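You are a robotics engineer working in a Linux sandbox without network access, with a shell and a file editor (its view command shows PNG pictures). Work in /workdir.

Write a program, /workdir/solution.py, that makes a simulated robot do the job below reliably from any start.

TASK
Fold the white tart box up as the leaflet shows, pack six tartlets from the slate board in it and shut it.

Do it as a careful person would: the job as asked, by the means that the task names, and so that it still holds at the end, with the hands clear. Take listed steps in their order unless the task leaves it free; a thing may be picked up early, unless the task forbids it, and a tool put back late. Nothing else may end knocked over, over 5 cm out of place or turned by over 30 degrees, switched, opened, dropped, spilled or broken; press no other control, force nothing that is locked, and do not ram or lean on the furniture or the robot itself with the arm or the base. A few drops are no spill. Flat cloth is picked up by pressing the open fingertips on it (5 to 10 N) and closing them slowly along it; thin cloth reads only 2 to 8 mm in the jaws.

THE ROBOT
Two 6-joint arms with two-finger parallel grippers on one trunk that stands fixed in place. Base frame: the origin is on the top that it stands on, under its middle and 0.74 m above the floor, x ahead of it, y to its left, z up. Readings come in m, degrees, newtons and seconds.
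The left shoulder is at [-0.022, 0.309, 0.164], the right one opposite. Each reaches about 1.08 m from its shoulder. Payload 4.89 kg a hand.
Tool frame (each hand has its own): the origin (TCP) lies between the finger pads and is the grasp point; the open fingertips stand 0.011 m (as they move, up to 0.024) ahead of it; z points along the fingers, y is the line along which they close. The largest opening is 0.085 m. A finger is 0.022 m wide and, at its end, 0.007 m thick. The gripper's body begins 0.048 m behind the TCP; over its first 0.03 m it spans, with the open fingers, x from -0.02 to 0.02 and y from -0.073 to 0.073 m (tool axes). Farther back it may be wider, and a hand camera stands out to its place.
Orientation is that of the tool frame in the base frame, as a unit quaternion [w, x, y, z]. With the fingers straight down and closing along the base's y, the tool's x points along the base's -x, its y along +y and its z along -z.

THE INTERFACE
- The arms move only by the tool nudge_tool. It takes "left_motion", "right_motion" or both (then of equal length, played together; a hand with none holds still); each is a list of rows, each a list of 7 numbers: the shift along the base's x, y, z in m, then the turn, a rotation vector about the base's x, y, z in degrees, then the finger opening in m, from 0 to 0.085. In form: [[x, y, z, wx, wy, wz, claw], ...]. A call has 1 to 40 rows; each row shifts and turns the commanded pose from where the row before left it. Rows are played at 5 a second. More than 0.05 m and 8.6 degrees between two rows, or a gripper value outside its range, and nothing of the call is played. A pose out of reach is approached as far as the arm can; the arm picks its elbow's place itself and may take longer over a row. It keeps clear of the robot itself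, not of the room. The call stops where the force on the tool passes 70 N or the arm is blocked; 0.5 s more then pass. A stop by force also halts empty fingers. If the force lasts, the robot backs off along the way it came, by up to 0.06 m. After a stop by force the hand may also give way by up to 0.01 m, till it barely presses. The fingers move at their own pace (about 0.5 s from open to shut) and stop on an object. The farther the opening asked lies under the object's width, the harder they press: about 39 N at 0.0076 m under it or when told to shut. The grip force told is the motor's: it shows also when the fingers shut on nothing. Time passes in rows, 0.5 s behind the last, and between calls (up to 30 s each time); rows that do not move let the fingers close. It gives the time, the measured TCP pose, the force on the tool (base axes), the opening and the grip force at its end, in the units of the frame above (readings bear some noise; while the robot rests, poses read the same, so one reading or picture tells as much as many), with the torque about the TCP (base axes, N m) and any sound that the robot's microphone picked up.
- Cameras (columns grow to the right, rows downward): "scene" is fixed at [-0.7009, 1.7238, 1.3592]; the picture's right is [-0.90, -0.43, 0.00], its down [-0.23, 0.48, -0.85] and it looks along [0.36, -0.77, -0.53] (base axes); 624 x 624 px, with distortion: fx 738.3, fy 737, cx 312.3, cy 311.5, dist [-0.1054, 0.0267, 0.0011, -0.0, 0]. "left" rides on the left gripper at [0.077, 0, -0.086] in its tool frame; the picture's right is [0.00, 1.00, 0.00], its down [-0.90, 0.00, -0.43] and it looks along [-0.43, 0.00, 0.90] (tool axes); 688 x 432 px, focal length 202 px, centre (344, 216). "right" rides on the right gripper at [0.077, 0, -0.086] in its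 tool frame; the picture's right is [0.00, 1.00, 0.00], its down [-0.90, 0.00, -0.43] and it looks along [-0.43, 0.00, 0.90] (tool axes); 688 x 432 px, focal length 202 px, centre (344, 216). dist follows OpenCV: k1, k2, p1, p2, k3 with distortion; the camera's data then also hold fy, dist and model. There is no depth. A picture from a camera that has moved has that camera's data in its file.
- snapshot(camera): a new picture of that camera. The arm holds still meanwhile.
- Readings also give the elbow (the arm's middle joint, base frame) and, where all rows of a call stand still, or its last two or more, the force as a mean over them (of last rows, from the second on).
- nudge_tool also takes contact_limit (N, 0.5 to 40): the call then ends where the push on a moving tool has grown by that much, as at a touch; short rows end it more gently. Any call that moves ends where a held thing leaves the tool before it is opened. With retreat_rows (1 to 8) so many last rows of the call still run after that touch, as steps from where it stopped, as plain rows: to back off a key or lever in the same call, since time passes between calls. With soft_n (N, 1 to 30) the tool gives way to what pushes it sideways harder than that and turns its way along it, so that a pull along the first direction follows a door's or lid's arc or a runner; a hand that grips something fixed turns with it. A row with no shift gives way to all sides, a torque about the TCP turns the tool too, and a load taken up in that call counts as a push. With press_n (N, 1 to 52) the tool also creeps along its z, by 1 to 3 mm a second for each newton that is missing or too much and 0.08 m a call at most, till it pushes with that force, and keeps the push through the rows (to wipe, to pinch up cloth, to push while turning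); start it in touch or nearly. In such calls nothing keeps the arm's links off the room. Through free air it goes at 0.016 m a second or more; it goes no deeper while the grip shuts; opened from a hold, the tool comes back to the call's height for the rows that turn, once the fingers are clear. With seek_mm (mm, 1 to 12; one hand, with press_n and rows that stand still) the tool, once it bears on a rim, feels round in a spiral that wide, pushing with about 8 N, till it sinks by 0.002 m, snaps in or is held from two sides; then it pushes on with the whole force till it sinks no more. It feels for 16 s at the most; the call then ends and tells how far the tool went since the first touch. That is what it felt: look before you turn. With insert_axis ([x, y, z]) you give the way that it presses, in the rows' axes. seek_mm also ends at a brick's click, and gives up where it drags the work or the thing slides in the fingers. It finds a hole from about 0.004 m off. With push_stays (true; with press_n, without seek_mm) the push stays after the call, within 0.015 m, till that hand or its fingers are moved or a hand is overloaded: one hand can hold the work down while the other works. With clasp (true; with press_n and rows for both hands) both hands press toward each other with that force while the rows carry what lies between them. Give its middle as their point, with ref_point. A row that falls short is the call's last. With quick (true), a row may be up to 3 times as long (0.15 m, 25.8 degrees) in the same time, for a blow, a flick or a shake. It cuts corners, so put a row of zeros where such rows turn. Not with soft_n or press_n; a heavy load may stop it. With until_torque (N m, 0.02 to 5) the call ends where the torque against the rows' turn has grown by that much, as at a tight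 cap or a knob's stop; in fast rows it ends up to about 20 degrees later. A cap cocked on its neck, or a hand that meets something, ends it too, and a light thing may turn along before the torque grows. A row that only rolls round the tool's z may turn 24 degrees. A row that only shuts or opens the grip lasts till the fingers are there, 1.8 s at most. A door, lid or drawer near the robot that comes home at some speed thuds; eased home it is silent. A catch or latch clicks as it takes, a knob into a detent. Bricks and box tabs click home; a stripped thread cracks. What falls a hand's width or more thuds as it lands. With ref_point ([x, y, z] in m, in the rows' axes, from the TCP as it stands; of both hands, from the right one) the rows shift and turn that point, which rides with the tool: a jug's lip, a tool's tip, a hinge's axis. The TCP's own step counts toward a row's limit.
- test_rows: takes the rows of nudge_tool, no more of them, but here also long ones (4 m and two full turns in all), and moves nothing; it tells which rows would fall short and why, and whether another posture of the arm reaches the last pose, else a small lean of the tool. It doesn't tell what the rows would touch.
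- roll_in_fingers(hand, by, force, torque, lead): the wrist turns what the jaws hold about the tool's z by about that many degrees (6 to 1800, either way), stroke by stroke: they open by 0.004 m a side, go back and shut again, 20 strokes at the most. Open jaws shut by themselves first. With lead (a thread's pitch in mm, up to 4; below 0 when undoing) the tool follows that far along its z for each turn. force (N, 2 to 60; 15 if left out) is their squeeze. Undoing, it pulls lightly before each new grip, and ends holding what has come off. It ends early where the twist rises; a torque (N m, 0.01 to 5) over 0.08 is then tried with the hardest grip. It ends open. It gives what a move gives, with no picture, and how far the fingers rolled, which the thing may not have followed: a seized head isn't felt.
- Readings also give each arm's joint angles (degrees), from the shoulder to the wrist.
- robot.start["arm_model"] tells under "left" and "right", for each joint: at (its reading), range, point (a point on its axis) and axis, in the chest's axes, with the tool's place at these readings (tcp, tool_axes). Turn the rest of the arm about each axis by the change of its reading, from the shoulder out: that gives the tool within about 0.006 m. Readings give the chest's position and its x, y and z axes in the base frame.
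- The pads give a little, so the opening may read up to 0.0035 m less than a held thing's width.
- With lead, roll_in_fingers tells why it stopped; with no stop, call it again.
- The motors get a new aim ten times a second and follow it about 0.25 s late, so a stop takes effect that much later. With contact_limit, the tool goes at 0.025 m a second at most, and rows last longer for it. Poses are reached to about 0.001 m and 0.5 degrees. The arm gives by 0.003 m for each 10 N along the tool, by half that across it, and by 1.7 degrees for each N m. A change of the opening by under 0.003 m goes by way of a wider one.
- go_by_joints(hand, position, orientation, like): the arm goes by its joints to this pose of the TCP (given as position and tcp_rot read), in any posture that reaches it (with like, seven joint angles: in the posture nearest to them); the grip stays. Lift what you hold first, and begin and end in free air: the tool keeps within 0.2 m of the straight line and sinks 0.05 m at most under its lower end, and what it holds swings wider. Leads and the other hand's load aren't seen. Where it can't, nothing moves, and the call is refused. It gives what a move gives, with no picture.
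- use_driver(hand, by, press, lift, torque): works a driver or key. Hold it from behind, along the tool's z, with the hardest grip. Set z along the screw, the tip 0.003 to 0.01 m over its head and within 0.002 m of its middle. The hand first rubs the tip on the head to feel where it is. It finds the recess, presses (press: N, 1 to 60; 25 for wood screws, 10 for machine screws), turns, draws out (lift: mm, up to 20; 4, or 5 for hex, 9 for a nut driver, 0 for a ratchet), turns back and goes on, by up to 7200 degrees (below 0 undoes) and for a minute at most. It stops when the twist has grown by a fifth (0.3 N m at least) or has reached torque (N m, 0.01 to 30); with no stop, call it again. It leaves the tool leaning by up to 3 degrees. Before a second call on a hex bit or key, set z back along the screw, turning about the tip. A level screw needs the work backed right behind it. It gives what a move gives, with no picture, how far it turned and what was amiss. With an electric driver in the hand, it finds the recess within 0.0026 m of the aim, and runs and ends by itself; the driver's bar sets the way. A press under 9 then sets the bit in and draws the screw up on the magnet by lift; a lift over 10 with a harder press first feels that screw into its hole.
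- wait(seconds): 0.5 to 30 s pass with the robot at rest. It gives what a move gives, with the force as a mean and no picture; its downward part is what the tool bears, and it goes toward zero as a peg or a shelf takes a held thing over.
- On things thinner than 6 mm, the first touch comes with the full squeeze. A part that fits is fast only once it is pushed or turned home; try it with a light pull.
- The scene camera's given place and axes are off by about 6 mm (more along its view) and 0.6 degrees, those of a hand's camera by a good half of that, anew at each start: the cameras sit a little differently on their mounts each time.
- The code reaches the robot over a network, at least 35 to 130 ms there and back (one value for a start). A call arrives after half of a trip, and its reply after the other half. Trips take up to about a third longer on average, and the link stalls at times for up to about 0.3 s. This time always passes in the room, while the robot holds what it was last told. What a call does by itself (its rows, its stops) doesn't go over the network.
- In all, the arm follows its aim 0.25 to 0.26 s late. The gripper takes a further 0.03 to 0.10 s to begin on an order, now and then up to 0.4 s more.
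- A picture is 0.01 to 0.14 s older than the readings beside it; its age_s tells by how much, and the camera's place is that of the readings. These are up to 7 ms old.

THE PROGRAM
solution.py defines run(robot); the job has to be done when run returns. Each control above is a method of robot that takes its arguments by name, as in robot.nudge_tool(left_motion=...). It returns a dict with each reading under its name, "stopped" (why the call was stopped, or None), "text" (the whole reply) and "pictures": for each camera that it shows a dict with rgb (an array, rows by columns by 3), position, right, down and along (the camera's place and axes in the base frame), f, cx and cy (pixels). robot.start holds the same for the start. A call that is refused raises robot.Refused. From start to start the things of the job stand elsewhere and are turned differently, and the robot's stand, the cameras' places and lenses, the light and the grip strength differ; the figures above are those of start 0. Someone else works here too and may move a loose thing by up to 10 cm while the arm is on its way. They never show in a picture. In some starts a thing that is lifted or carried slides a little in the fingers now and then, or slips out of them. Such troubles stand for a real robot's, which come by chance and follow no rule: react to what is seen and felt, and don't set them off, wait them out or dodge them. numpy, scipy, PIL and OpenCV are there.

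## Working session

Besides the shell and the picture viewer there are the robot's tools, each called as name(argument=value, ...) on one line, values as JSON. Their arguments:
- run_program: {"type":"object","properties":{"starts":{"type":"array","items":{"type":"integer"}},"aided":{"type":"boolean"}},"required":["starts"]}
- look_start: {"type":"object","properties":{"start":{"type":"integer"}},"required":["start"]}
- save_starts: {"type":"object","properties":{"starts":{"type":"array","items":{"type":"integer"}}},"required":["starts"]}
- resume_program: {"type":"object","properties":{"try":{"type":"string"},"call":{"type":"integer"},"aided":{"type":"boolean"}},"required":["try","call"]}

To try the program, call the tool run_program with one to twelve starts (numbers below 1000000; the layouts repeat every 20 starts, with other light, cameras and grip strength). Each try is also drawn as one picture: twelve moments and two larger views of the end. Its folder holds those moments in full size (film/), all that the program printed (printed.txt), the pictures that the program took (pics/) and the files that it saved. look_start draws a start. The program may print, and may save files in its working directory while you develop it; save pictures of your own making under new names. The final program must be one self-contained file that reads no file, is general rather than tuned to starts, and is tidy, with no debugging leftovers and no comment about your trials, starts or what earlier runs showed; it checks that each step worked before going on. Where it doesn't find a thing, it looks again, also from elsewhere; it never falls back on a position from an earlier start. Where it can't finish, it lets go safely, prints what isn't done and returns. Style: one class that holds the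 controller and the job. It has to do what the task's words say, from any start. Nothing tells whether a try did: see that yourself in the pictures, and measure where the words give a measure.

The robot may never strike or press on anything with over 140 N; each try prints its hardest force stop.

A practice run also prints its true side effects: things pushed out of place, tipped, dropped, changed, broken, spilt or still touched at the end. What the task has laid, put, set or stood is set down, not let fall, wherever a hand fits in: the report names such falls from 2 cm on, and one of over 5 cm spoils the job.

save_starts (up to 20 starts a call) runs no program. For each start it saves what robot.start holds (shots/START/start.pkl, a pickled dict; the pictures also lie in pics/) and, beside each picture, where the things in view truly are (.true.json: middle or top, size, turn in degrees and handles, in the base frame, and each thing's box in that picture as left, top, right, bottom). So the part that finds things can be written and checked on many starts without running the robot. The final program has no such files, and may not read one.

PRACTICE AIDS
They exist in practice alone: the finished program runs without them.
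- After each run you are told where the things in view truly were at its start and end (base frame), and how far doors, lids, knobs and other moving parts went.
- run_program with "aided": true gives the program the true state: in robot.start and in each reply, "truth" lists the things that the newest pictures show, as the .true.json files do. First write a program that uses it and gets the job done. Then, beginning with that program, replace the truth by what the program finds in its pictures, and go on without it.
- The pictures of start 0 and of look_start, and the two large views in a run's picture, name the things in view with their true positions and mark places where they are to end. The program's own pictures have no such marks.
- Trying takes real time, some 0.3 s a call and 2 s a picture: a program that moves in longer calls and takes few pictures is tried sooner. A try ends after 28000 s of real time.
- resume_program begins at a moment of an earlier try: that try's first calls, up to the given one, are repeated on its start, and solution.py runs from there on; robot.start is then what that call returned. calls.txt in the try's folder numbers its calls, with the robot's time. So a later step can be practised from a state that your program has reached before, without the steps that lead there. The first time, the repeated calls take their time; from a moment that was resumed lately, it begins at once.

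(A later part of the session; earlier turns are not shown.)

run_program(starts=[215,227,229,223,234,200,202,204], aided=true)

```text
start 215: the program ran to its end; ended at 1039 s after 581 calls; force stops 0; side effects: none; picture: runs/083_start215/film.png
truly, at the start (base frame, m): white tart box middle [0.033, -0.199, 0.002], turned 168.0 degrees; tartlet middle [0.082, 0.228, 0.021], turned -64.0 degrees; white tart box inside top [0.033, -0.201, 0.003], turned 168.0 degrees; tartlet middle [0.122, 0.123, 0.021], turned -17.0 degrees; tartlet middle [0.049, 0.157, 0.021], turned 30.0 degrees; tartlet middle [0.155, 0.194, 0.021], turned -111.0 degrees; tartlet middle [0.187, 0.265, 0.021], turned 155.0 degrees; white tart box left front ear middle [0.181, -0.121, 0.002], turned to -0.0 degrees (shut 90.0, open 0.0)
truly, at the end (base frame, m): white tart box middle [0.166, -0.044, 0.002], turned -178.0 degrees; white tart box inside top [0.166, -0.046, 0.003], turned -178.0 degrees; white tart box wall top middle [0.164, 0.035, 0.047], turned to 83.4 degrees (shut 90.0, open 0.0); white tart box back wall middle [0.168, -0.127, 0.024], turned to 87.2 degrees (shut 90.0, open 0.0); white tart box lid flap middle [0.164, 0.026, 0.029], turned to 86.9 degrees (shut 90.0, open 0.0); white tart box inner wall middle [0.164, 0.031, 0.025], turned to 95.7 degrees (shut 90.0, open 0.0); white tart box front wall middle [0.164, 0.038, 0.024], turned to 89.4 degrees (shut 90.0, open 0.0); white tart box lid middle [0.166, -0.051, 0.047], turned to 92.6 degrees (shut 90.0, open 0.0); white tart box right side middle [0.059, -0.047, 0.024], turned to 89.2 degrees (shut 90.0, open 0.0); white tart box left side middle [0.273, -0.041, 0.024], turned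 to 89.2 degrees (shut 90.0, open 0.0); slate board middle [0.118, 0.211, 0.006], turned 155.0 degrees; tart box leaflet middle [-0.258, -0.063, 0.133], turned 81.0 degrees
truly, parts that move: white tart box left front ear turns from 90 (shut) to 0 (open) degrees: -0 at the start, -11.8 to 161.6 on the way, 89.6 at the end; white tart box left side turns from 90 (shut) to 0 (open) degrees: 0 at the start, 0 to 140.1 on the way, 89.2 at the end; white tart box left back ear turns from 90 (shut) to 0 (open) degrees: 0 at the start, -11.8 to 156 on the way, 87.7 at the end; white tart box front wall turns from 90 (shut) to 0 (open) degrees: -0 at the start, -0.1 to 91.8 on the way, 89.4 at the end; white tart box wall top turns from 90 (shut) to 0 (open) degrees: -0 at the start, -0 to 84.9 on the way, 83.4 at the end; white tart box inner wall turns from 90 (shut) to 0 (open) degrees: 0 at the start, -0.3 to 123.2 on the way, 95.7 at the end; white tart box back wall turns from 90 (shut) to 0 (open) degrees: -0 at the start, -0.8 to 90.5 on the way, 87.2 at the end; white tart box right front ear turns from 90 (shut) to 0 (open) degrees: -0 at the start, -15.8 to 158.8 on the way, 89.6 at the end
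The box is folded, packed with six tartlets and shut.
1965 s real

start 227: the program ran to its end; ended at 986 s after 572 calls; force stops 0; side effects: none; picture: runs/083_start227/film.png
truly, at the start (base frame, m): white tart box middle [0.221, -0.149, 0.002], turned 168.0 degrees; tartlet middle [0.084, 0.201, 0.021], turned -36.0 degrees; white tart box inside top [0.221, -0.151, 0.003], turned 168.0 degrees; tartlet middle [0.083, 0.121, 0.021], turned -83.0 degrees; white tart box left front ear middle [0.369, -0.071, 0.002], turned to -0.0 degrees (shut 90.0, open 0.0); white tart box inner wall middle [0.253, 0.003, 0.002], turned to 0.0 degrees (shut 90.0, open 0.0); white tart box wall top middle [0.248, -0.022, 0.002], turned to -0.0 degrees (shut 90.0, open 0.0); white tart box front wall middle [0.243, -0.047, 0.002], turned to -0.0 degrees (shut 90.0, open 0.0); white tart box left side middle [0.347, -0.176, 0.002], turned to 0.0 degrees (shut 90.0, open 0.0); slate board middle [0.162, 0.16, 0.006], turned 89.0 degrees; white tart box left back ear middle [0.326, -0.277, 0.002], turned to 0.0 degrees (shut 90.0, open 0.0)
truly, at the end (base frame, m): white tart box wall top middle [0.16, 0.036, 0.047], turned to 84.0 degrees (shut 90.0, open 0.0); white tart box back wall middle [0.165, -0.125, 0.024], turned to 87.3 degrees (shut 90.0, open 0.0); white tart box lid flap middle [0.16, 0.028, 0.026], turned to 86.2 degrees (shut 90.0, open 0.0); white tart box inner wall middle [0.16, 0.032, 0.025], turned to 95.1 degrees (shut 90.0, open 0.0); white tart box front wall middle [0.16, 0.039, 0.024], turned to 89.4 degrees (shut 90.0, open 0.0); white tart box lid middle [0.162, -0.049, 0.046], turned to 93.4 degrees (shut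 90.0, open 0.0); white tart box right side middle [0.056, -0.045, 0.024], turned to 91.3 degrees (shut 90.0, open 0.0); white tart box left lid wing middle [0.262, -0.044, 0.028], turned to 97.4 degrees (shut 90.0, open 0.0); white tart box left side middle [0.269, -0.039, 0.024], turned to 89.5 degrees (shut 90.0, open 0.0); slate board middle [0.162, 0.16, 0.006], turned 89.0 degrees; tart box leaflet middle [-0.178, -0.023, 0.133], turned 92.0 degrees
truly, parts that move: white tart box left front ear turns from 90 (shut) to 0 (open) degrees: -0 at the start, -12.3 to 161.6 on the way, 89.6 at the end; white tart box inner wall turns from 90 (shut) to 0 (open) degrees: 0 at the start, -0.2 to 123.3 on the way, 95.1 at the end; white tart box wall top turns from 90 (shut) to 0 (open) degrees: -0 at the start, -0 to 85.4 on the way, 84 at the end; white tart box front wall turns from 90 (shut) to 0 (open) degrees: -0 at the start, -0.1 to 90.8 on the way, 89.4 at the end; white tart box left side turns from 90 (shut) to 0 (open) degrees: 0 at the start, 0 to 140.3 on the way, 89.5 at the end; white tart box left back ear turns from 90 (shut) to 0 (open) degrees: 0 at the start, -12.3 to 156.4 on the way, 89.4 at the end; white tart box back wall turns from 90 (shut) to 0 (open) degrees: -0 at the start, -1 to 90.5 on the way, 87.3 at the end; white tart box left lid wing turns from 90 (shut) to 0 (open) degrees: 0 at the start, -0.4 to 172 on the way, 97.4 at the end
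The box is folded, packed with six tartlets and shut.
1863 s real

start 229: the program ran to its end; ended at 1015 s after 580 calls; force stops 0; side effects: none; picture: runs/083_start229/film.png
truly, at the start (base frame, m): white tart box middle [0.058, -0.185, 0.002], turned 167.0 degrees; tartlet middle [0.137, 0.137, 0.021], turned -165.0 degrees; white tart box inside top [0.057, -0.187, 0.003], turned 167.0 degrees; tartlet middle [0.045, 0.2, 0.021], turned -24.0 degrees; tartlet middle [0.06, 0.121, 0.021], turned -71.0 degrees; tartlet middle [0.213, 0.152, 0.021], turned 101.0 degrees; tartlet middle [0.197, 0.23, 0.021], turned 148.0 degrees; tartlet middle [0.121, 0.215, 0.021], turned -118.0 degrees; white tart box left front ear middle [0.208, -0.111, 0.002], turned to -0.0 degrees (shut 90.0, open 0.0); slate board middle [0.129, 0.176, 0.006], turned 101.0 degrees
truly, at the end (base frame, m): white tart box middle [0.166, -0.043, 0.002], turned -179.0 degrees; white tart box wall top middle [0.165, 0.036, 0.047], turned to 85.3 degrees (shut 90.0, open 0.0); white tart box back wall middle [0.167, -0.126, 0.024], turned to 87.2 degrees (shut 90.0, open 0.0); white tart box lid flap middle [0.165, 0.027, 0.028], turned to 86.8 degrees (shut 90.0, open 0.0); white tart box inner wall middle [0.165, 0.032, 0.025], turned to 93.8 degrees (shut 90.0, open 0.0); white tart box front wall middle [0.165, 0.039, 0.024], turned to 89.4 degrees (shut 90.0, open 0.0); white tart box lid middle [0.166, -0.05, 0.047], turned to 92.7 degrees (shut 90.0, open 0.0); white tart box right side middle [0.059, -0.044, 0.024], turned to 89.2 degrees (shut 90.0, open 0.0); white tart box left lid wing middle [0.266, -0.046, 0.029], turned to 96.6 degrees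 (shut 90.0, open 0.0); white tart box left side middle [0.273, -0.041, 0.024], turned to 89.2 degrees (shut 90.0, open 0.0); slate board middle [0.129, 0.176, 0.006], turned 101.0 degrees; tart box leaflet middle [-0.205, -0.136, 0.133], turned 83.0 degrees
truly, parts that move: white tart box left front ear turns from 90 (shut) to 0 (open) degrees: -0 at the start, -11.7 to 162 on the way, 89.6 at the end; white tart box left side turns from 90 (shut) to 0 (open) degrees: 0 at the start, 0 to 140 on the way, 89.2 at the end; white tart box left back ear turns from 90 (shut) to 0 (open) degrees: 0 at the start, -11.7 to 156.6 on the way, 87.8 at the end; white tart box front wall turns from 90 (shut) to 0 (open) degrees: -0 at the start, -0.1 to 91.2 on the way, 89.4 at the end; white tart box wall top turns from 90 (shut) to 0 (open) degrees: -0 at the start, -0 to 86.7 on the way, 85.3 at the end; white tart box inner wall turns from 90 (shut) to 0 (open) degrees: 0 at the start, -0.2 to 123.5 on the way, 93.8 at the end; white tart box back wall turns from 90 (shut) to 0 (open) degrees: -0 at the start, -0.8 to 90.5 on the way, 87.2 at the end; white tart box right front ear turns from 90 (shut) to 0 (open) degrees: -0 at the start, -17.8 to 157.6 on the way, 89.6 at the end
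The box is folded, packed with six tartlets and shut.
1929 s real

start 223: the program ran to its end; ended at 954 s after 558 calls; force stops 0; side effects: none; picture: runs/083_start223/film.png
truly, at the start (base frame, m): white tart box middle [0.054, 0.173, 0.002], turned 10.0 degrees; tartlet middle [0.081, -0.132, 0.021], turned 16.0 degrees; tartlet middle [0.157, -0.116, 0.021], turned 110.0 degrees; tartlet middle [0.174, -0.194, 0.021], turned 157.0 degrees; tartlet middle [0.098, -0.211, 0.021], turned 63.0 degrees; tartlet middle [0.022, -0.227, 0.021], turned -31.0 degrees; tartlet middle [0.005, -0.149, 0.021], turned -78.0 degrees; tart box leaflet middle [0.38, 0.124, 0.133], turned -96.0 degrees; white tart box right front ear middle [0.2, 0.089, 0.002], turned to -0.0 degrees (shut 90.0, open 0.0)
truly, at the end (base frame, m): white tart box wall top middle [0.16, -0.039, 0.047], turned to 84.9 degrees (shut 90.0, open 0.0); white tart box back wall middle [0.165, 0.122, 0.024], turned to 87.3 degrees (shut 90.0, open 0.0); white tart box lid flap middle [0.16, -0.031, 0.026], turned to 86.2 degrees (shut 90.0, open 0.0); white tart box inner wall middle [0.16, -0.036, 0.025], turned to 94.2 degrees (shut 90.0, open 0.0); white tart box front wall middle [0.16, -0.043, 0.024], turned to 89.4 degrees (shut 90.0, open 0.0); white tart box lid middle [0.163, 0.046, 0.045], turned to 93.5 degrees (shut 90.0, open 0.0); white tart box left side middle [0.056, 0.042, 0.024], turned to 90.9 degrees (shut 90.0, open 0.0); white tart box right side middle [0.269, 0.036, 0.024], turned to 89.3 degrees (shut 90.0, open 0.0); slate board middle [0.09, -0.172, 0.006], turned -78.0 degrees; tart box leaflet middle [0.391, 0.121, 0.133], turned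 -96.0 degrees
truly, parts that move: white tart box right front ear turns from 90 (shut) to 0 (open) degrees: -0 at the start, -17.1 to 161.1 on the way, 90.1 at the end; white tart box right side turns from 90 (shut) to 0 (open) degrees: 0 at the start, 0 to 142.1 on the way, 89.3 at the end; white tart box right back ear turns from 90 (shut) to 0 (open) degrees: 0 at the start, -17 to 156.4 on the way, 87.7 at the end; white tart box front wall turns from 90 (shut) to 0 (open) degrees: -0 at the start, -0.1 to 90.7 on the way, 89.4 at the end; white tart box right lid wing turns from 90 (shut) to 0 (open) degrees: 0 at the start, -1.1 to 172 on the way, 96 at the end; white tart box wall top turns from 90 (shut) to 0 (open) degrees: -0 at the start, -0 to 86.3 on the way, 84.9 at the end; white tart box back wall turns from 90 (shut) to 0 (open) degrees: -0 at the start, -0.9 to 90.5 on the way, 87.3 at the end; white tart box inner wall turns from 90 (shut) to 0 (open) degrees: 0 at the start, -0.2 to 123.1 on the way, 94.2 at the end
The box is folded, packed with six tartlets and shut.
1873 s real

start 234: the program ran to its end; ended at 923 s after 542 calls; force stops 0; side effects: none; picture: runs/083_start234/film.png
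truly, at the start (base frame, m): white tart box middle [0.064, 0.187, 0.002], turned 5.0 degrees; tartlet middle [0.253, -0.142, 0.021], turned -142.0 degrees; white tart box inside top [0.064, 0.188, 0.003], turned 5.0 degrees; tartlet middle [0.31, -0.238, 0.021], turned 77.0 degrees; tartlet middle [0.329, -0.16, 0.021], turned 124.0 degrees; tartlet middle [0.158, -0.202, 0.021], turned -95.0 degrees; tartlet middle [0.177, -0.124, 0.021], turned -48.0 degrees; tartlet middle [0.234, -0.22, 0.021], turned 171.0 degrees; tart box leaflet middle [0.397, 0.228, 0.133], turned -92.0 degrees; slate board middle [0.243, -0.181, 0.006], turned 77.0 degrees; white tart box right front ear middle [0.202, 0.091, 0.002], turned to -0.0 degrees (shut 90.0, open 0.0); white tart box right side middle [0.193, 0.198, 0.002], turned to 0.0 degrees (shut 90.0, open 0.0); white tart box inner wall middle [0.077, 0.032, 0.002], turned to 0.0 degrees (shut 90.0, open 0.0); white tart box wall top middle [0.075, 0.057, 0.002], turned to -0.0 degrees (shut 90.0, open 0.0)
truly, at the end (base frame, m): white tart box middle [0.162, 0.041, 0.002], turned -1.0 degrees; white tart box wall top middle [0.161, -0.037, 0.047], turned to 85.0 degrees (shut 90.0, open 0.0); white tart box back wall middle [0.164, 0.124, 0.024], turned to 87.9 degrees (shut 90.0, open 0.0); white tart box lid flap middle [0.161, -0.029, 0.026], turned to 87.0 degrees (shut 90.0, open 0.0); white tart box inner wall middle [0.161, -0.033, 0.025], turned to 94.1 degrees (shut 90.0, open 0.0); white tart box front wall middle [0.161, -0.041, 0.024], turned to 89.4 degrees (shut 90.0, open 0.0); white tart box lid middle [0.163, 0.048, 0.046], turned to 92.8 degrees (shut 90.0, open 0.0); white tart box left side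 middle [0.056, 0.044, 0.024], turned to 89.3 degrees (shut 90.0, open 0.0); white tart box right side middle [0.269, 0.039, 0.024], turned to 89.2 degrees (shut 90.0, open 0.0); slate board middle [0.243, -0.181, 0.006], turned 77.0 degrees; tart box leaflet middle [0.397, 0.228, 0.133], turned -92.0 degrees
truly, parts that move: white tart box right front ear turns from 90 (shut) to 0 (open) degrees: -0 at the start, -12.3 to 160.7 on the way, 89.6 at the end; white tart box right side turns from 90 (shut) to 0 (open) degrees: 0 at the start, 0 to 140.3 on the way, 89.2 at the end; white tart box inner wall turns from 90 (shut) to 0 (open) degrees: 0 at the start, -0.3 to 122.6 on the way, 94.1 at the end; white tart box wall top turns from 90 (shut) to 0 (open) degrees: -0 at the start, -0 to 86.4 on the way, 85 at the end; white tart box right back ear turns from 90 (shut) to 0 (open) degrees: 0 at the start, -12.3 to 157 on the way, 89.4 at the end; white tart box front wall turns from 90 (shut) to 0 (open) degrees: -0 at the start, -0.1 to 90.8 on the way, 89.4 at the end; white tart box right lid wing turns from 90 (shut) to 0 (open) degrees: 0 at the start, -0.1 to 172 on the way, 97.3 at the end; white tart box back wall turns from 90 (shut) to 0 (open) degrees: -0 at the start, -0.7 to 90.5 on the way, 87.9 at the end
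The box is folded, packed with six tartlets and shut.
1726 s real

start 200: the program ran to its end; ended at 1004 s after 566 calls; force stops 0; side effects: none; picture: runs/083_start200/film.png
truly, at the start (base frame, m): white tart box middle [0.087, 0.157, 0.002], turned -10.0 degrees; tartlet middle [0.091, -0.274, 0.021], turned -24.0 degrees; white tart box inside top [0.088, 0.159, 0.003], turned -10.0 degrees; tartlet middle [0.228, -0.165, 0.021], turned -149.0 degrees; tartlet middle [0.123, -0.203, 0.021], turned 70.0 degrees; tartlet middle [0.164, -0.307, 0.021], turned 23.0 degrees; tartlet middle [0.196, -0.236, 0.021], turned 117.0 degrees; tartlet middle [0.155, -0.132, 0.021], turned 164.0 degrees; tart box leaflet middle [0.411, 0.098, 0.133], turned -89.0 degrees; white tart box right front ear middle [0.196, 0.03, 0.002], turned to -0.0 degrees (shut 90.0, open 0.0); white tart box right side middle [0.215, 0.135, 0.002], turned to 0.0 degrees (shut 90.0, open 0.0); slate board middle [0.159, -0.219, 0.006], turned -24.0 degrees; white tart box right back ear middle [0.232, 0.237, 0.002], turned to 0.0 degrees (shut 90.0, open 0.0); white tart box wall top middle [0.065, 0.029, 0.002], turned to -0.0 degrees (shut 90.0, open 0.0); white tart box inner wall middle [0.061, 0.004, 0.002], turned to 0.0 degrees (shut 90.0, open 0.0); white tart box front wall middle [0.07, 0.054, 0.002], turned to -0.0 degrees (shut 90.0, open 0.0)
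truly, at the end (base frame, m): white tart box middle [0.168, 0.04, 0.002], turned -1.0 degrees; white tart box inside top [0.168, 0.041, 0.003], turned -1.0 degrees; white tart box wall top middle [0.167, -0.039, 0.047], turned to 86.3 degrees (shut 90.0, open 0.0); white tart box back wall middle [0.17, 0.122, 0.024], turned to 87.3 degrees (shut 90.0, open 0.0); white tart box lid flap middle [0.167, -0.03, 0.027], turned to 86.5 degrees (shut 90.0, open 0.0); white tart box inner wall middle [0.167, -0.035, 0.025], turned to 92.8 degrees (shut 90.0, open 0.0); white tart box front wall middle [0.167, -0.042, 0.024], turned to 89.4 degrees (shut 90.0, open 0.0); white tart box lid middle [0.168, 0.047, 0.046], turned to 93.1 degrees (shut 90.0, open 0.0); white tart box left side middle [0.061, 0.042, 0.024], turned to 89.3 degrees (shut 90.0, open 0.0); white tart box right side middle [0.275, 0.038, 0.024], turned to 89.3 degrees (shut 90.0, open 0.0); slate board middle [0.159, -0.219, 0.006], turned -24.0 degrees; tart box leaflet middle [0.411, 0.098, 0.133], turned -89.0 degrees
truly, parts that move: white tart box right front ear turns from 90 (shut) to 0 (open) degrees: -0 at the start, -13.7 to 161.6 on the way, 89.6 at the end; white tart box right side turns from 90 (shut) to 0 (open) degrees: 0 at the start, 0 to 141 on the way, 89.3 at the end; white tart box right back ear turns from 90 (shut) to 0 (open) degrees: 0 at the start, -13.7 to 156.5 on the way, 87.7 at the end; white tart box wall top turns from 90 (shut) to 0 (open) degrees: -0 at the start, -0 to 87.7 on the way, 86.3 at the end; white tart box inner wall turns from 90 (shut) to 0 (open) degrees: 0 at the start, -0.3 to 123.5 on the way, 92.8 at the end; white tart box front wall turns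 from 90 (shut) to 0 (open) degrees: -0 at the start, -0.1 to 90.8 on the way, 89.4 at the end; white tart box right lid wing turns from 90 (shut) to 0 (open) degrees: 0 at the start, 0 to 172 on the way, 97.6 at the end; white tart box back wall turns from 90 (shut) to 0 (open) degrees: -0 at the start, -0.8 to 90.6 on the way, 87.3 at the end
The box is folded, packed with six tartlets and shut.
1816 s real

start 202: the program ran to its end; ended at 955 s after 557 calls; force stops 0; side effects: none; picture: runs/083_start202/film.png
truly, at the start (base frame, m): white tart box middle [0.143, 0.156, 0.002], turned 10.0 degrees; tartlet middle [0.014, -0.22, 0.021], turned -44.0 degrees; white tart box inside top [0.142, 0.158, 0.003], turned 10.0 degrees; tartlet middle [0.093, -0.141, 0.021], turned 3.0 degrees; tartlet middle [0.092, -0.221, 0.021], turned 50.0 degrees; tartlet middle [0.171, -0.142, 0.021], turned 97.0 degrees; tartlet middle [0.17, -0.222, 0.021], turned 144.0 degrees; tartlet middle [0.015, -0.14, 0.021], turned -91.0 degrees; tart box leaflet middle [0.455, 0.104, 0.133], turned -106.0 degrees; white tart box right front ear middle [0.289, 0.074, 0.002], turned to -0.0 degrees (shut 90.0, open 0.0)
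truly, at the end (base frame, m): white tart box wall top middle [0.163, -0.035, 0.047], turned to 85.0 degrees (shut 90.0, open 0.0); white tart box back wall middle [0.165, 0.126, 0.024], turned to 87.2 degrees (shut 90.0, open 0.0); white tart box lid flap middle [0.163, -0.027, 0.029], turned to 86.8 degrees (shut 90.0, open 0.0); white tart box inner wall middle [0.163, -0.031, 0.025], turned to 94.1 degrees (shut 90.0, open 0.0); white tart box front wall middle [0.163, -0.039, 0.024], turned to 89.4 degrees (shut 90.0, open 0.0); white tart box lid middle [0.164, 0.05, 0.047], turned to 92.7 degrees (shut 90.0, open 0.0); white tart box left side middle [0.058, 0.044, 0.024], turned to 91.3 degrees (shut 90.0, open 0.0); white tart box right side middle [0.271, 0.042, 0.024], turned to 89.3 degrees (shut 90.0, open 0.0); slate board middle [0.093, -0.181, 0.006], turned -91.0 degrees; tart box leaflet middle [0.455, 0.104, 0.133], turned -106.0 degrees
truly, parts that move: white tart box right front ear turns from 90 (shut) to 0 (open) degrees: -0 at the start, -11.7 to 162.9 on the way, 89.6 at the end; white tart box right side turns from 90 (shut) to 0 (open) degrees: 0 at the start, 0 to 140 on the way, 89.3 at the end; white tart box right back ear turns from 90 (shut) to 0 (open) degrees: 0 at the start, -11.7 to 156.5 on the way, 87.7 at the end; white tart box back wall turns from 90 (shut) to 0 (open) degrees: -0 at the start, -0.7 to 90.5 on the way, 87.2 at the end; white tart box front wall turns from 90 (shut) to 0 (open) degrees: -0 at the start, -0.1 to 90.9 on the way, 89.4 at the end; white tart box right lid wing turns from 90 (shut) to 0 (open) degrees: 0 at the start, -0.1 to 172 on the way, 97.9 at the end; white tart box wall top turns from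 90 (shut) to 0 (open) degrees: -0 at the start, -0 to 86.5 on the way, 85 at the end; white tart box inner wall turns from 90 (shut) to 0 (open) degrees: 0 at the start, -0.3 to 123.5 on the way, 94.1 at the end
The box is folded, packed with six tartlets and shut.
1743 s real

start 204: the program ran to its end; ended at 975 s after 559 calls; force stops 0; side effects: none; picture: runs/083_start204/film.png
truly, at the start (base frame, m): white tart box middle [0.15, 0.184, 0.002], turned -12.0 degrees; tartlet middle [0.234, -0.165, 0.021], turned 88.0 degrees; white tart box inside top [0.15, 0.186, 0.003], turned -12.0 degrees; tartlet middle [0.22, -0.244, 0.021], turned 135.0 degrees; tart box leaflet middle [0.506, 0.126, 0.133], turned -88.0 degrees
truly, at the end (base frame, m): white tart box wall top middle [0.163, -0.038, 0.047], turned to 84.7 degrees (shut 90.0, open 0.0); white tart box back wall middle [0.166, 0.123, 0.024], turned to 87.3 degrees (shut 90.0, open 0.0); white tart box lid flap middle [0.163, -0.03, 0.027], turned to 86.2 degrees (shut 90.0, open 0.0); white tart box inner wall middle [0.163, -0.034, 0.025], turned to 94.4 degrees (shut 90.0, open 0.0); white tart box front wall middle [0.162, -0.041, 0.024], turned to 89.4 degrees (shut 90.0, open 0.0); white tart box lid middle [0.164, 0.048, 0.046], turned to 93.4 degrees (shut 90.0, open 0.0); white tart box left side middle [0.057, 0.043, 0.024], turned to 89.3 degrees (shut 90.0, open 0.0); white tart box right side middle [0.271, 0.038, 0.024], turned to 89.3 degrees (shut 90.0, open 0.0); slate board middle [0.15, -0.191, 0.006], turned -100.0 degrees; tart box leaflet middle [0.506, 0.126, 0.133], turned -88.0 degrees
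truly, parts that move: white tart box back wall turns from 90 (shut) to 0 (open) degrees: -0 at the start, -1 to 90.5 on the way, 87.3 at the end; white tart box right lid wing turns from 90 (shut) to 0 (open) degrees: 0 at the start, 0 to 172 on the way, 97.1 at the end; white tart box front wall turns from 90 (shut) to 0 (open) degrees: -0 at the start, -0.1 to 90.7 on the way, 89.4 at the end; white tart box wall top turns from 90 (shut) to 0 (open) degrees: -0 at the start, -0 to 86.1 on the way, 84.7 at the end; white tart box lid turns from 90 (shut) to 0 (open) degrees: 0 at the start, -11.2 to 93.8 on the way, 93.4 at the end; white tart box inner wall turns from 90 (shut) to 0 (open) degrees: 0 at the start, -0.1 to 123 on the way, 94.4 at the end; white tart box left side turns from 90 (shut) to 0 (open) degrees: 0 at the start, 0 to 142.3 on the way, 89.3 at the end; white tart box right side turns from 90 (shut) to 0 (open) degrees: 0 at the start, 0 to 140 on the way, 89.3 at the end
The box is folded, packed with six tartlets and shut.
1792 s real
```

```bash
cd /workdir; ls; ls dev src; wc -l src/*.py; cat dev/build.py; cat solution.py
```

```text
dev
pics
runs
shots
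solution.py
src
start0
dev:
__pycache__
an.py
build.py
card.py
core.py
dry.py
dry2.py
dv.py
ed.py
exp.py
front.py
geo.py
harness.py
last.sh
lg.sh
lib.py
model.py
ops.py
space.py
survey053.py
vd.py
vt.py
vt2.py
vt3.py
vt4.py
vt5.py
vt6.py
vt7.py
vt8.py
vt9.py

src:
0_head.py
1_arms.py
2_eyes.py
3_walls.py
4_lid.py
5_job.py
  221 src/0_head.py
  139 src/1_arms.py
  197 src/2_eyes.py
  282 src/3_walls.py
  299 src/4_lid.py
  104 src/5_job.py
 1242 total
import glob
def source(): return ''.join(open(f).read() for f in sorted(glob.glob('/workdir/src/[0-9]_*.py')))
def load():
    import types,sys,linecache
    m=types.ModuleType('job'); src=source(); linecache.cache['job.py']=(len(src),None,src.splitlines(True),'job.py'); exec(compile(src,'job.py','exec'),m.__dict__); sys.modules['job']=m; return m
import sys; sys.path.insert(0,'/workdir/dev')
from harness import *
def run(robot): exec(open('/workdir/dev/exp.py').read(),dict(globals(),robot=robot))
```

```bash
cd /workdir; cat src/0_head.py src/1_arms.py
```

```text
"""Folds the white tart box as the leaflet shows, packs six tartlets into it and shuts it.

Lengths are in mm, angles in degrees. The work frame is the base frame, mirrored if need be so that the
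blank lies at positive y; the near hand is the one on that side. The box frame has u to the box's right
and v toward its lid. A hand pose is [x, y, z, lean toward x, lean toward y, roll, opening].
"""
import re
from functools import partial

import cv2
import numpy as np
from scipy.spatial.transform import Rotation

NEAR, FAR = "near", "far"
HANDS = (NEAR, FAR)
UP = np.array([0.0, 0.0, 1.0])
DOWNWARD = np.diag([-1.0, 1.0, -1.0])
NEAR_FOOT, FAR_FOOT = np.array([60.0, 420.0]), np.array([60.0, -420.0])
NEAR_PARK = np.array([320.0, 300, 330, 0, 0, -90, 0])
ELBOW_ROOM = 272
HALF_CARD = 1.5
SLATE_TOP = 12.0


def band(half_width, start, end):
    return [(-half_width, start), (half_width, start), (half_width, end), (-half_width, end)]


def blank_panels():
    """Each panel's parent, a point of its hinge, its direction from the hinge and its outline, lying flat."""
    panels = {
        "base": (None, (0, -83), (0, 1), band(106.5, -81.5, 81.5)),
        "front": ("base", (0, -81.5), (0, -1), band(107, -126.7, -81.5)),
        "top": ("front", (0, -126.7), (0, -1), band(103, -133.4, -126.7)),
        "inner": ("top", (0, -133.4), (0, -1), band(102.6, -176.8, -133.4)),
        "back": ("base", (0, 81.5), (0, 1), band(107, 81.5, 126.7)),
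        "lid": ("back", (0, 126.7), (0, 1), band(103, 126.7, 280)),
        "flap": ("lid", (0, 280), (0, 1), [(-97, 280), (97, 280), (87, 316), (-87, 316)]),
    }
    for side, name in ((1, "right"), (-1, "left")):
        for part, parent, hinge, out, outline in (
                ("side", "base", (106.5, 0), (1, 0), [(106.5, -78.2), (151.7, -78.2), (151.7, 78.2), (106.5, 78.2)]),
                ("front ear", name + " side", (0, -78.2), (0, -1),
                 [(109.6, -78.2), (109.6, -137.2), (138.5, -137.2), (149.7, -119.4), (149.7, -78.2)]),
                ("back ear", name + " side", (0, 78.2), (0, 1),
                 [(109.6, 78.2), (149.7, 78.2), (149.7, 112.6), (138.5, 130.4), (109.6, 130.4)]),
                ("wing", "lid", (103, 0), (1, 0),
                 [(103, 132.7), (118.5, 139.8), (131, 156.3), (139, 178), (139, 259), (103, 272.3)])):
            flip = np.array([side, 1])
            panels[f"{name} {part}"] = (parent, hinge * flip, out * flip, (outline * flip)[::side])
    return panels


def panel_edges(panels):
    """For each panel: its edges' starts, ends and outward normals, and which of them are cut rather than creased."""
    outlines = [np.float32(outline) for *_, outline in panels.values()]
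    edges = {}
    for name, starts in zip(panels, outlines):
        ends = np.roll(starts, -1, axis=0)
        normals = (ends - starts)[:, ::-1] * [1, -1] / np.linalg.norm(ends - starts, axis=1)[:, None]
        normals *= np.sign(((starts - starts.mean(0)) * normals).sum(1))[:, None]
        cut = [all(cv2.pointPolygonTest(other, tuple(beside), False) < 0 for other in outlines)
               for beside in (starts + ends) / 2 + normals]
        edges[name] = starts, ends, normals, np.array(cut)
    return edges


def edge_samples(edges):
    """Points along all edges and round the slots: each one's panel, place on the flat blank and direction."""
    lines = [(name, start, end) for name, (starts, ends, *_) in edges.items() for start, end in zip(starts, ends)]
    for side in (1, -1):
        middle = SLOT_MIDDLE * [side, 1]
        lines += [("base", middle - [SLOT_HALF[0], 0], middle + [SLOT_HALF[0], 0])]
        lines += [("base", middle + [end, -2], middle + [end, 2]) for end in (-SLOT_HALF[0], SLOT_HALF[0])]
    samples = []
    for name, start, end in lines:
        length = np.linalg.norm(end - start)
        for share in np.linspace(0, 1, max(int(length / 6), 1) + 2)[1:-1]:
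            u, v = start + share * (end - start)
            on_tab = v < -170 and abs(abs(u) - SLOT_MIDDLE[0]) < SLOT_HALF[0] + 2
            if not on_tab:
                samples.append((list(edges).index(name), [u, v, HALF_CARD], [*(end - start) / length, 0]))
    return [np.array(column) for column in zip(*samples)]


PANELS = blank_panels()
EDGES = panel_edges(PANELS)
SLOT_MIDDLE, SLOT_HALF = np.array([59.0, -75.3]), np.array([18.0, 2.0])
SAMPLE_PANELS, SAMPLE_PLACES, SAMPLE_WAYS = edge_samples(EDGES)
TABLE, CUT, FACE = range(3)
# Lean of the hand along an ear's swing, by side and end of the box.
EAR_LEANS = {
    (-1, 1): ((-12, -22), (-20, -14), (-24, -4), (-22, -5), (-12, -15)),
    (1, 1): ((6, -20), (14, -10), (14, -2), (10, -8), (8, -12)),
    (-1, -1): ((-6, 0), (-8, -2), (-6, -4), (-6, -4), (-6, -2)),
    (1, -1): ((10, -12), (10, -12), (8, -12), (5, -12), (5, -12)),
}
EARS = {("right " if side > 0 else "left ") + ("back ear" if end > 0 else "front ear"): (side, end) for side, end in EAR_LEANS}
# Where each hand takes the front wall, with its lean and roll.
WALL_GRIP = {FAR: (45, (10, 0), 180), NEAR: (-58, (-6, 0), -180)}
# Where the box stands as the lid begins to rise and as it is up, in the plain and in the mirrored work frame.
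LID_START = {False: (157, 28, 0), True: (221, 61, -21)}
LID_STATION = {False: (160, 46, 0), True: (167, 42, -2)}
# Each tartlet's place in the box, with the roll and the tilt of the hand that sets it there.
PLACES = (((-60, 30), 150, -8), ((-60, -26), 45, 4), ((0, 30), 45, 0),
          ((60, 30), 30, -8), ((0, -26), 45, 0), ((60, -26), 45, 0))


def turn(axis, degrees):
    return cv2.Rodrigues(np.asarray(axis, float) * np.radians(degrees))[0]


def cs(degrees):
    return np.cos(np.radians(degrees)), np.sin(np.radians(degrees))


def spin(xy, degrees):
    c, s = cs(degrees)
    return np.array([c * xy[0] - s * xy[1], s * xy[0] + c * xy[1]])


def apart(a, b):
    """Distance between two places, seen from above."""
    return np.hypot(a[0] - b[0], a[1] - b[1])


def named(side, part):
    return ("right " if side > 0 else "left ") + part


def panel_frames(folds):
    """Rotation and shift that take each panel from the flat blank to its place in the box frame."""
    frames = {}
    for name, (parent, hinge, out, _) in PANELS.items():
        axes = turn((out[1], -out[0], 0), folds.get(name, 0))
        pivot = np.array([*hinge, HALF_CARD if parent else 0])
        above, shift = frames[parent] if parent else (np.eye(3), 0)
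        frames[name] = above @ axes, above @ (pivot - axes @ pivot) + shift
    return frames


def attitude(pose):
    """Tool axes of a hand pose."""
    return turn((-pose[4], pose[3], 0), 1) @ turn(UP, pose[5]) @ DOWNWARD


def lean_and_roll(axes, about):
    """Lean and roll of tool axes; of the rolls that fit, the one nearest to about."""
    tilt = np.degrees(np.arccos(np.clip(-axes[2, 2], -1, 1)))
    lean = -axes[:2, 2] * tilt / max(np.hypot(*axes[:2, 2]), 1e-9)
    across = attitude([0, 0, 0, *lean, 0]).T @ axes[:, 1]
    return lean, about + (np.degrees(np.arctan2(across[0], across[1])) - about + 180) % 360 - 180


def tip_offset(opening, finger):
    """Tool-frame place of one fingertip (finger 1 or -1), or of the middle between the two (finger 0)."""
    depth = np.interp(opening, [0, 20, 40, 60, 85], [24, 24.2, 22.5, 19, 11])
    return np.array([0.0, finger * opening / 2, depth])


def hand_pose(tip, lean=(0, 0), roll=0, opening=0, finger=0):
    pose = np.array([0, 0, 0, lean[0], lean[1], roll, opening], float)
    pose[:3] = np.asarray(tip, float) - attitude(pose) @ tip_offset(opening, finger)
    return pose


def raised(pose, height):
    return pose + np.array([0, 0, height, 0, 0, 0, 0])


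def placed_frames(box, folds):
    """Rotations and shifts that take the panels from the flat blank to the work frame."""
    axes, shifts = (np.array(column) for column in zip(*panel_frames(folds).values()))
    yaw = turn(UP, box[2])
    return yaw @ axes, shifts @ yaw.T + [box[0], box[1], 0]


def placed_samples(box, folds, chosen, ahead=0):
    axes, shifts = placed_frames(box, folds)
    panels = SAMPLE_PANELS[chosen]
    return np.einsum("nij,nj->ni", axes[panels], SAMPLE_PLACES[chosen] + ahead * SAMPLE_WAYS[chosen]) + shifts[panels]


def cast(box, folds, origin, rays):
    """What each ray meets first (the table, a cut edge of the card or its face), and after how many of its lengths."""
    reach = origin[2] / np.maximum(-rays[:, 2], 1e-3)
    kind = np.full(len(rays), TABLE)
    for (name, (starts, _, normals, cut)), axes, shift in zip(EDGES.items(), *placed_frames(box, folds)):
        planes = np.vstack([np.pad(normals, ((0, 0), (0, 1))), UP, -UP])
        start = (origin - shift) @ axes
        speeds = planes @ axes.T @ rays.T + 1e-12
        crossings = (np.append((normals * starts).sum(1), [2 * HALF_CARD, 0]) - planes @ start)[:, None] / speeds
        entries = np.where(speeds < 0, crossings, 0)
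        entry = entries.max(0)
        met = np.flatnonzero((entry > 0) & (entry < np.minimum(np.where(speeds > 0, crossings, np.inf).min(0), reach)))
        dark = np.append(cut, [False, False])[entries[:, met].argmax(0)]
        if name == "base":
            u, v, _ = (start + entry[met, None] * rays[met] @ axes).T
            dark |= (abs(abs(u) - SLOT_MIDDLE[0]) < SLOT_HALF[0]) & (abs(v - SLOT_MIDDLE[1]) < SLOT_HALF[1])
        reach[met], kind[met] = entry[met], np.where(dark, CUT, FACE)
    return kind, reach


def look_up(image, pixels):
    """Image values between pixels; 0 outside the picture."""
    flat = np.float32(pixels).reshape(-1, pixels.shape[-2], 2)
    return cv2.remap(image, flat, None, cv2.INTER_LINEAR).reshape(pixels.shape[:-1])


class TartBoxJob:
    def __init__(self, robot):
        self.robot = robot
        self.reply = robot.start
        self.heard = ""
        self.box = np.zeros(3)
        self.folds = dict.fromkeys(PANELS, 0.0)
        self.mounts = {"left": np.zeros(6), "right": np.zeros(6)}
        self.tints = {}
        self.spare = None
        self.face(False)

    # ----- The arms -----

    def face(self, mirrored):
        """Sets up the work frame."""
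        self.mirrored = mirrored
        self.mirror = np.array([1.0, -1.0 if mirrored else 1.0, 1.0])
        self.arm = {NEAR: "right", FAR: "left"} if mirrored else {NEAR: "left", FAR: "right"}
        self.aim = {hand: self.measured(hand) for hand in HANDS}

    def reading(self, hand, name):
        return self.reply[self.arm[hand] + "_" + name]

    def opening(self, hand):
        return float(np.clip(1000 * self.reading(hand, "grip_width"), 0, 85))

    def measured(self, hand):
        w, x, y, z = self.reading(hand, "tcp_rot")
        axes = Rotation.from_quat([x, y, z, w]).as_matrix() * np.outer(self.mirror, self.mirror)
        joints = self.reading(hand, "joint angles")
        lean, roll = lean_and_roll(axes, (joints[6] - joints[0]) * (1 if hand == NEAR else -1))
        return np.array([*(1000 * self.mirror * self.reading(hand, "position")), *lean, roll, self.opening(hand)])

    def force(self, hand):
        """Force on a hand in the box's axes."""
        force = self.mirror * self.reply.get(self.arm[hand] + "_mean force", self.reading(hand, "ft_force"))
        return np.array([*spin(force, -self.box[2]), force[2]])

    def at(self, tip, lean=(0, 0), roll=0, opening=0, finger=0):
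        """Hand pose for a fingertip place, lean and roll that are given in the box frame."""
        yaw = self.box[2]
        return hand_pose([*(self.box[:2] + spin(tip, yaw)), tip[2]], spin(lean, yaw), roll + yaw, opening, finger)

    def rows(self, poses):
        rows = []
        for a, b in zip(poses, poses[1:]):
            twist = Rotation.from_matrix(attitude(b) @ attitude(a).T).as_rotvec(degrees=True)
            row = [*((b - a)[:3] * self.mirror / 1000), *(twist * self.mirror * self.mirror[1]), np.clip(b[6], 0, 85) / 1000]
            rows.append([float(value) for value in row])
        return rows

    def send(self, poses, options):
        motions = {self.arm[hand] + "_motion": self.rows(part) for hand, part in poses.items()}
        self.note(self.robot.nudge_tool(**motions, **options))

    def note(self, reply):
        self.reply = reply
        self.heard += " ".join(re.findall(r"heard: (.*)", reply["text"])) + " "

    def play(self, paths, step=40, turn_step=8, rest=0, carrying=False, **options):
        """Moves one hand or both through their poses. Tells whether no touch or lost load ended it early."""
        poses = {hand: [self.aim[hand]] for hand in paths}
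        for goals in zip(*paths.values()):
            changes = [goal - poses[hand][-1] for hand, goal in zip(paths, goals)]
            count = max(max(np.linalg.norm(c[:3]) / step, (np.hypot(*c[3:5]) + abs(c[5])) / turn_step) for c in changes)
            for hand, goal in zip(paths, goals):
                poses[hand] += list(np.linspace(poses[hand][-1], goal, int(np.ceil(max(count, 1))) + 1)[1:])
        poses = {hand: part + part[-1:] * rest for hand, part in poses.items()}
        length = len(poses[next(iter(poses))])
        for start in range(0, length - 1, 40):
            self.send({hand: part[start:start + 41] for hand, part in poses.items()}, options)
            stop = self.reply["stopped"]
            for hand, part in poses.items():
                self.aim[hand] = part[:start + 41][-1].copy()
                if stop or "press_n" in options:
                    self.aim[hand][:6] = self.measured(hand)[:6]
            if not stop:
                continue
            if "left the tool" in stop and not carrying:
                done = min(start + int(re.search(r"row (\d+)", stop).group(1)) + 1, length - 1)
                return self.play({hand: part[done:] for hand, part in poses.items()}, step * 1.5, min(turn_step * 1.5, 8), **options)
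            if "left the tool" in stop or "contact_limit" in options:
                return False
            raise RuntimeError("an arm was stopped on its way")
        return True

    def move(self, hand, *path, **options):
        return self.play({hand: path}, **options)

    def shifted(self, hand, dx=0, dy=0, dz=0):
        return self.aim[hand] + [dx, dy, dz, 0, 0, 0, 0]

    def grip(self, hand, opening, rest=2):
        self.move(hand, np.append(self.aim[hand][:6], opening), rest=rest)

    def miss(self, hand):
        return np.linalg.norm((self.measured(hand) - self.aim[hand])[:3])

    def settle(self, hand):
        """Brings a hand that is in free air exactly to its aim, unless it has stayed far from there."""
        near = self.miss(hand) < 45
        if not near:
            self.aim[hand] = self.measured(hand)
        goal = self.aim[hand]
        x, y, z, w = Rotation.from_matrix(attitude(goal) * np.outer(self.mirror, self.mirror)).as_quat().tolist()
        try:
            self.note(self.robot.go_by_joints(hand=self.arm[hand], position=(goal[:3] * self.mirror / 1000).tolist(),
                                              orientation=[w, x, y, z], like=self.reading(hand, "joint angles")))
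        except self.robot.Refused:
            if self.miss(hand) > 2.5:
                self.aim[hand] = np.append(self.measured(hand)[:6], goal[6])
                self.move(hand, goal, step=10, rest=1)
        self.check(near and self.miss(hand) < 4, "a hand does not reach its place")

    def lift(self, hand, height=60):
        self.move(hand, self.shifted(hand, dz=height), step=15)
        self.settle(hand)

    @staticmethod
    def way_round(start, goal):
        """Poses that keep the near hand at a distance from its own shoulder."""
        ends = [pose[:2] - NEAR_FOOT for pose in (start, goal)]
        bearings = [np.arctan2(x, -y) for x, y in ends]
        radii = [max(np.linalg.norm(end), ELBOW_ROOM) for end in ends]
        count = int(abs(bearings[1] - bearings[0]) / 0.2)
        poses = []
        for share in np.linspace(0, 1, count + 2)[1:-1] if count > 1 else []:
            pose = start + share * (goal - start)
            bearing, radius = np.interp(share, [0, 1], bearings), np.interp(share, [0, 1], radii)
            pose[:2] = NEAR_FOOT + radius * np.array([np.sin(bearing), -np.cos(bearing)])
            pose[3:5] = start[3:5] * max(0, 1 - 3 * share) + goal[3:5] * max(0, 3 * share - 2)
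            poses.append(pose)
        return poses

    def travel(self, hand, goal, height=150):
        """Up, across and down to a pose in free air."""
        start, over = self.aim[hand].copy(), goal.copy()
        start[2], over[2] = max(start[2], height), max(over[2], height)
        self.move(hand, start, *(self.way_round(start, over) if hand == NEAR else []), over, rest=1)
        if over[2] > goal[2]:
            if self.miss(hand) > 4:
                self.settle(hand)
            self.move(hand, goal, step=25)
        self.settle(hand)

    @staticmethod
    def check(holds, complaint):
        if not holds:
            raise RuntimeError(complaint)
```

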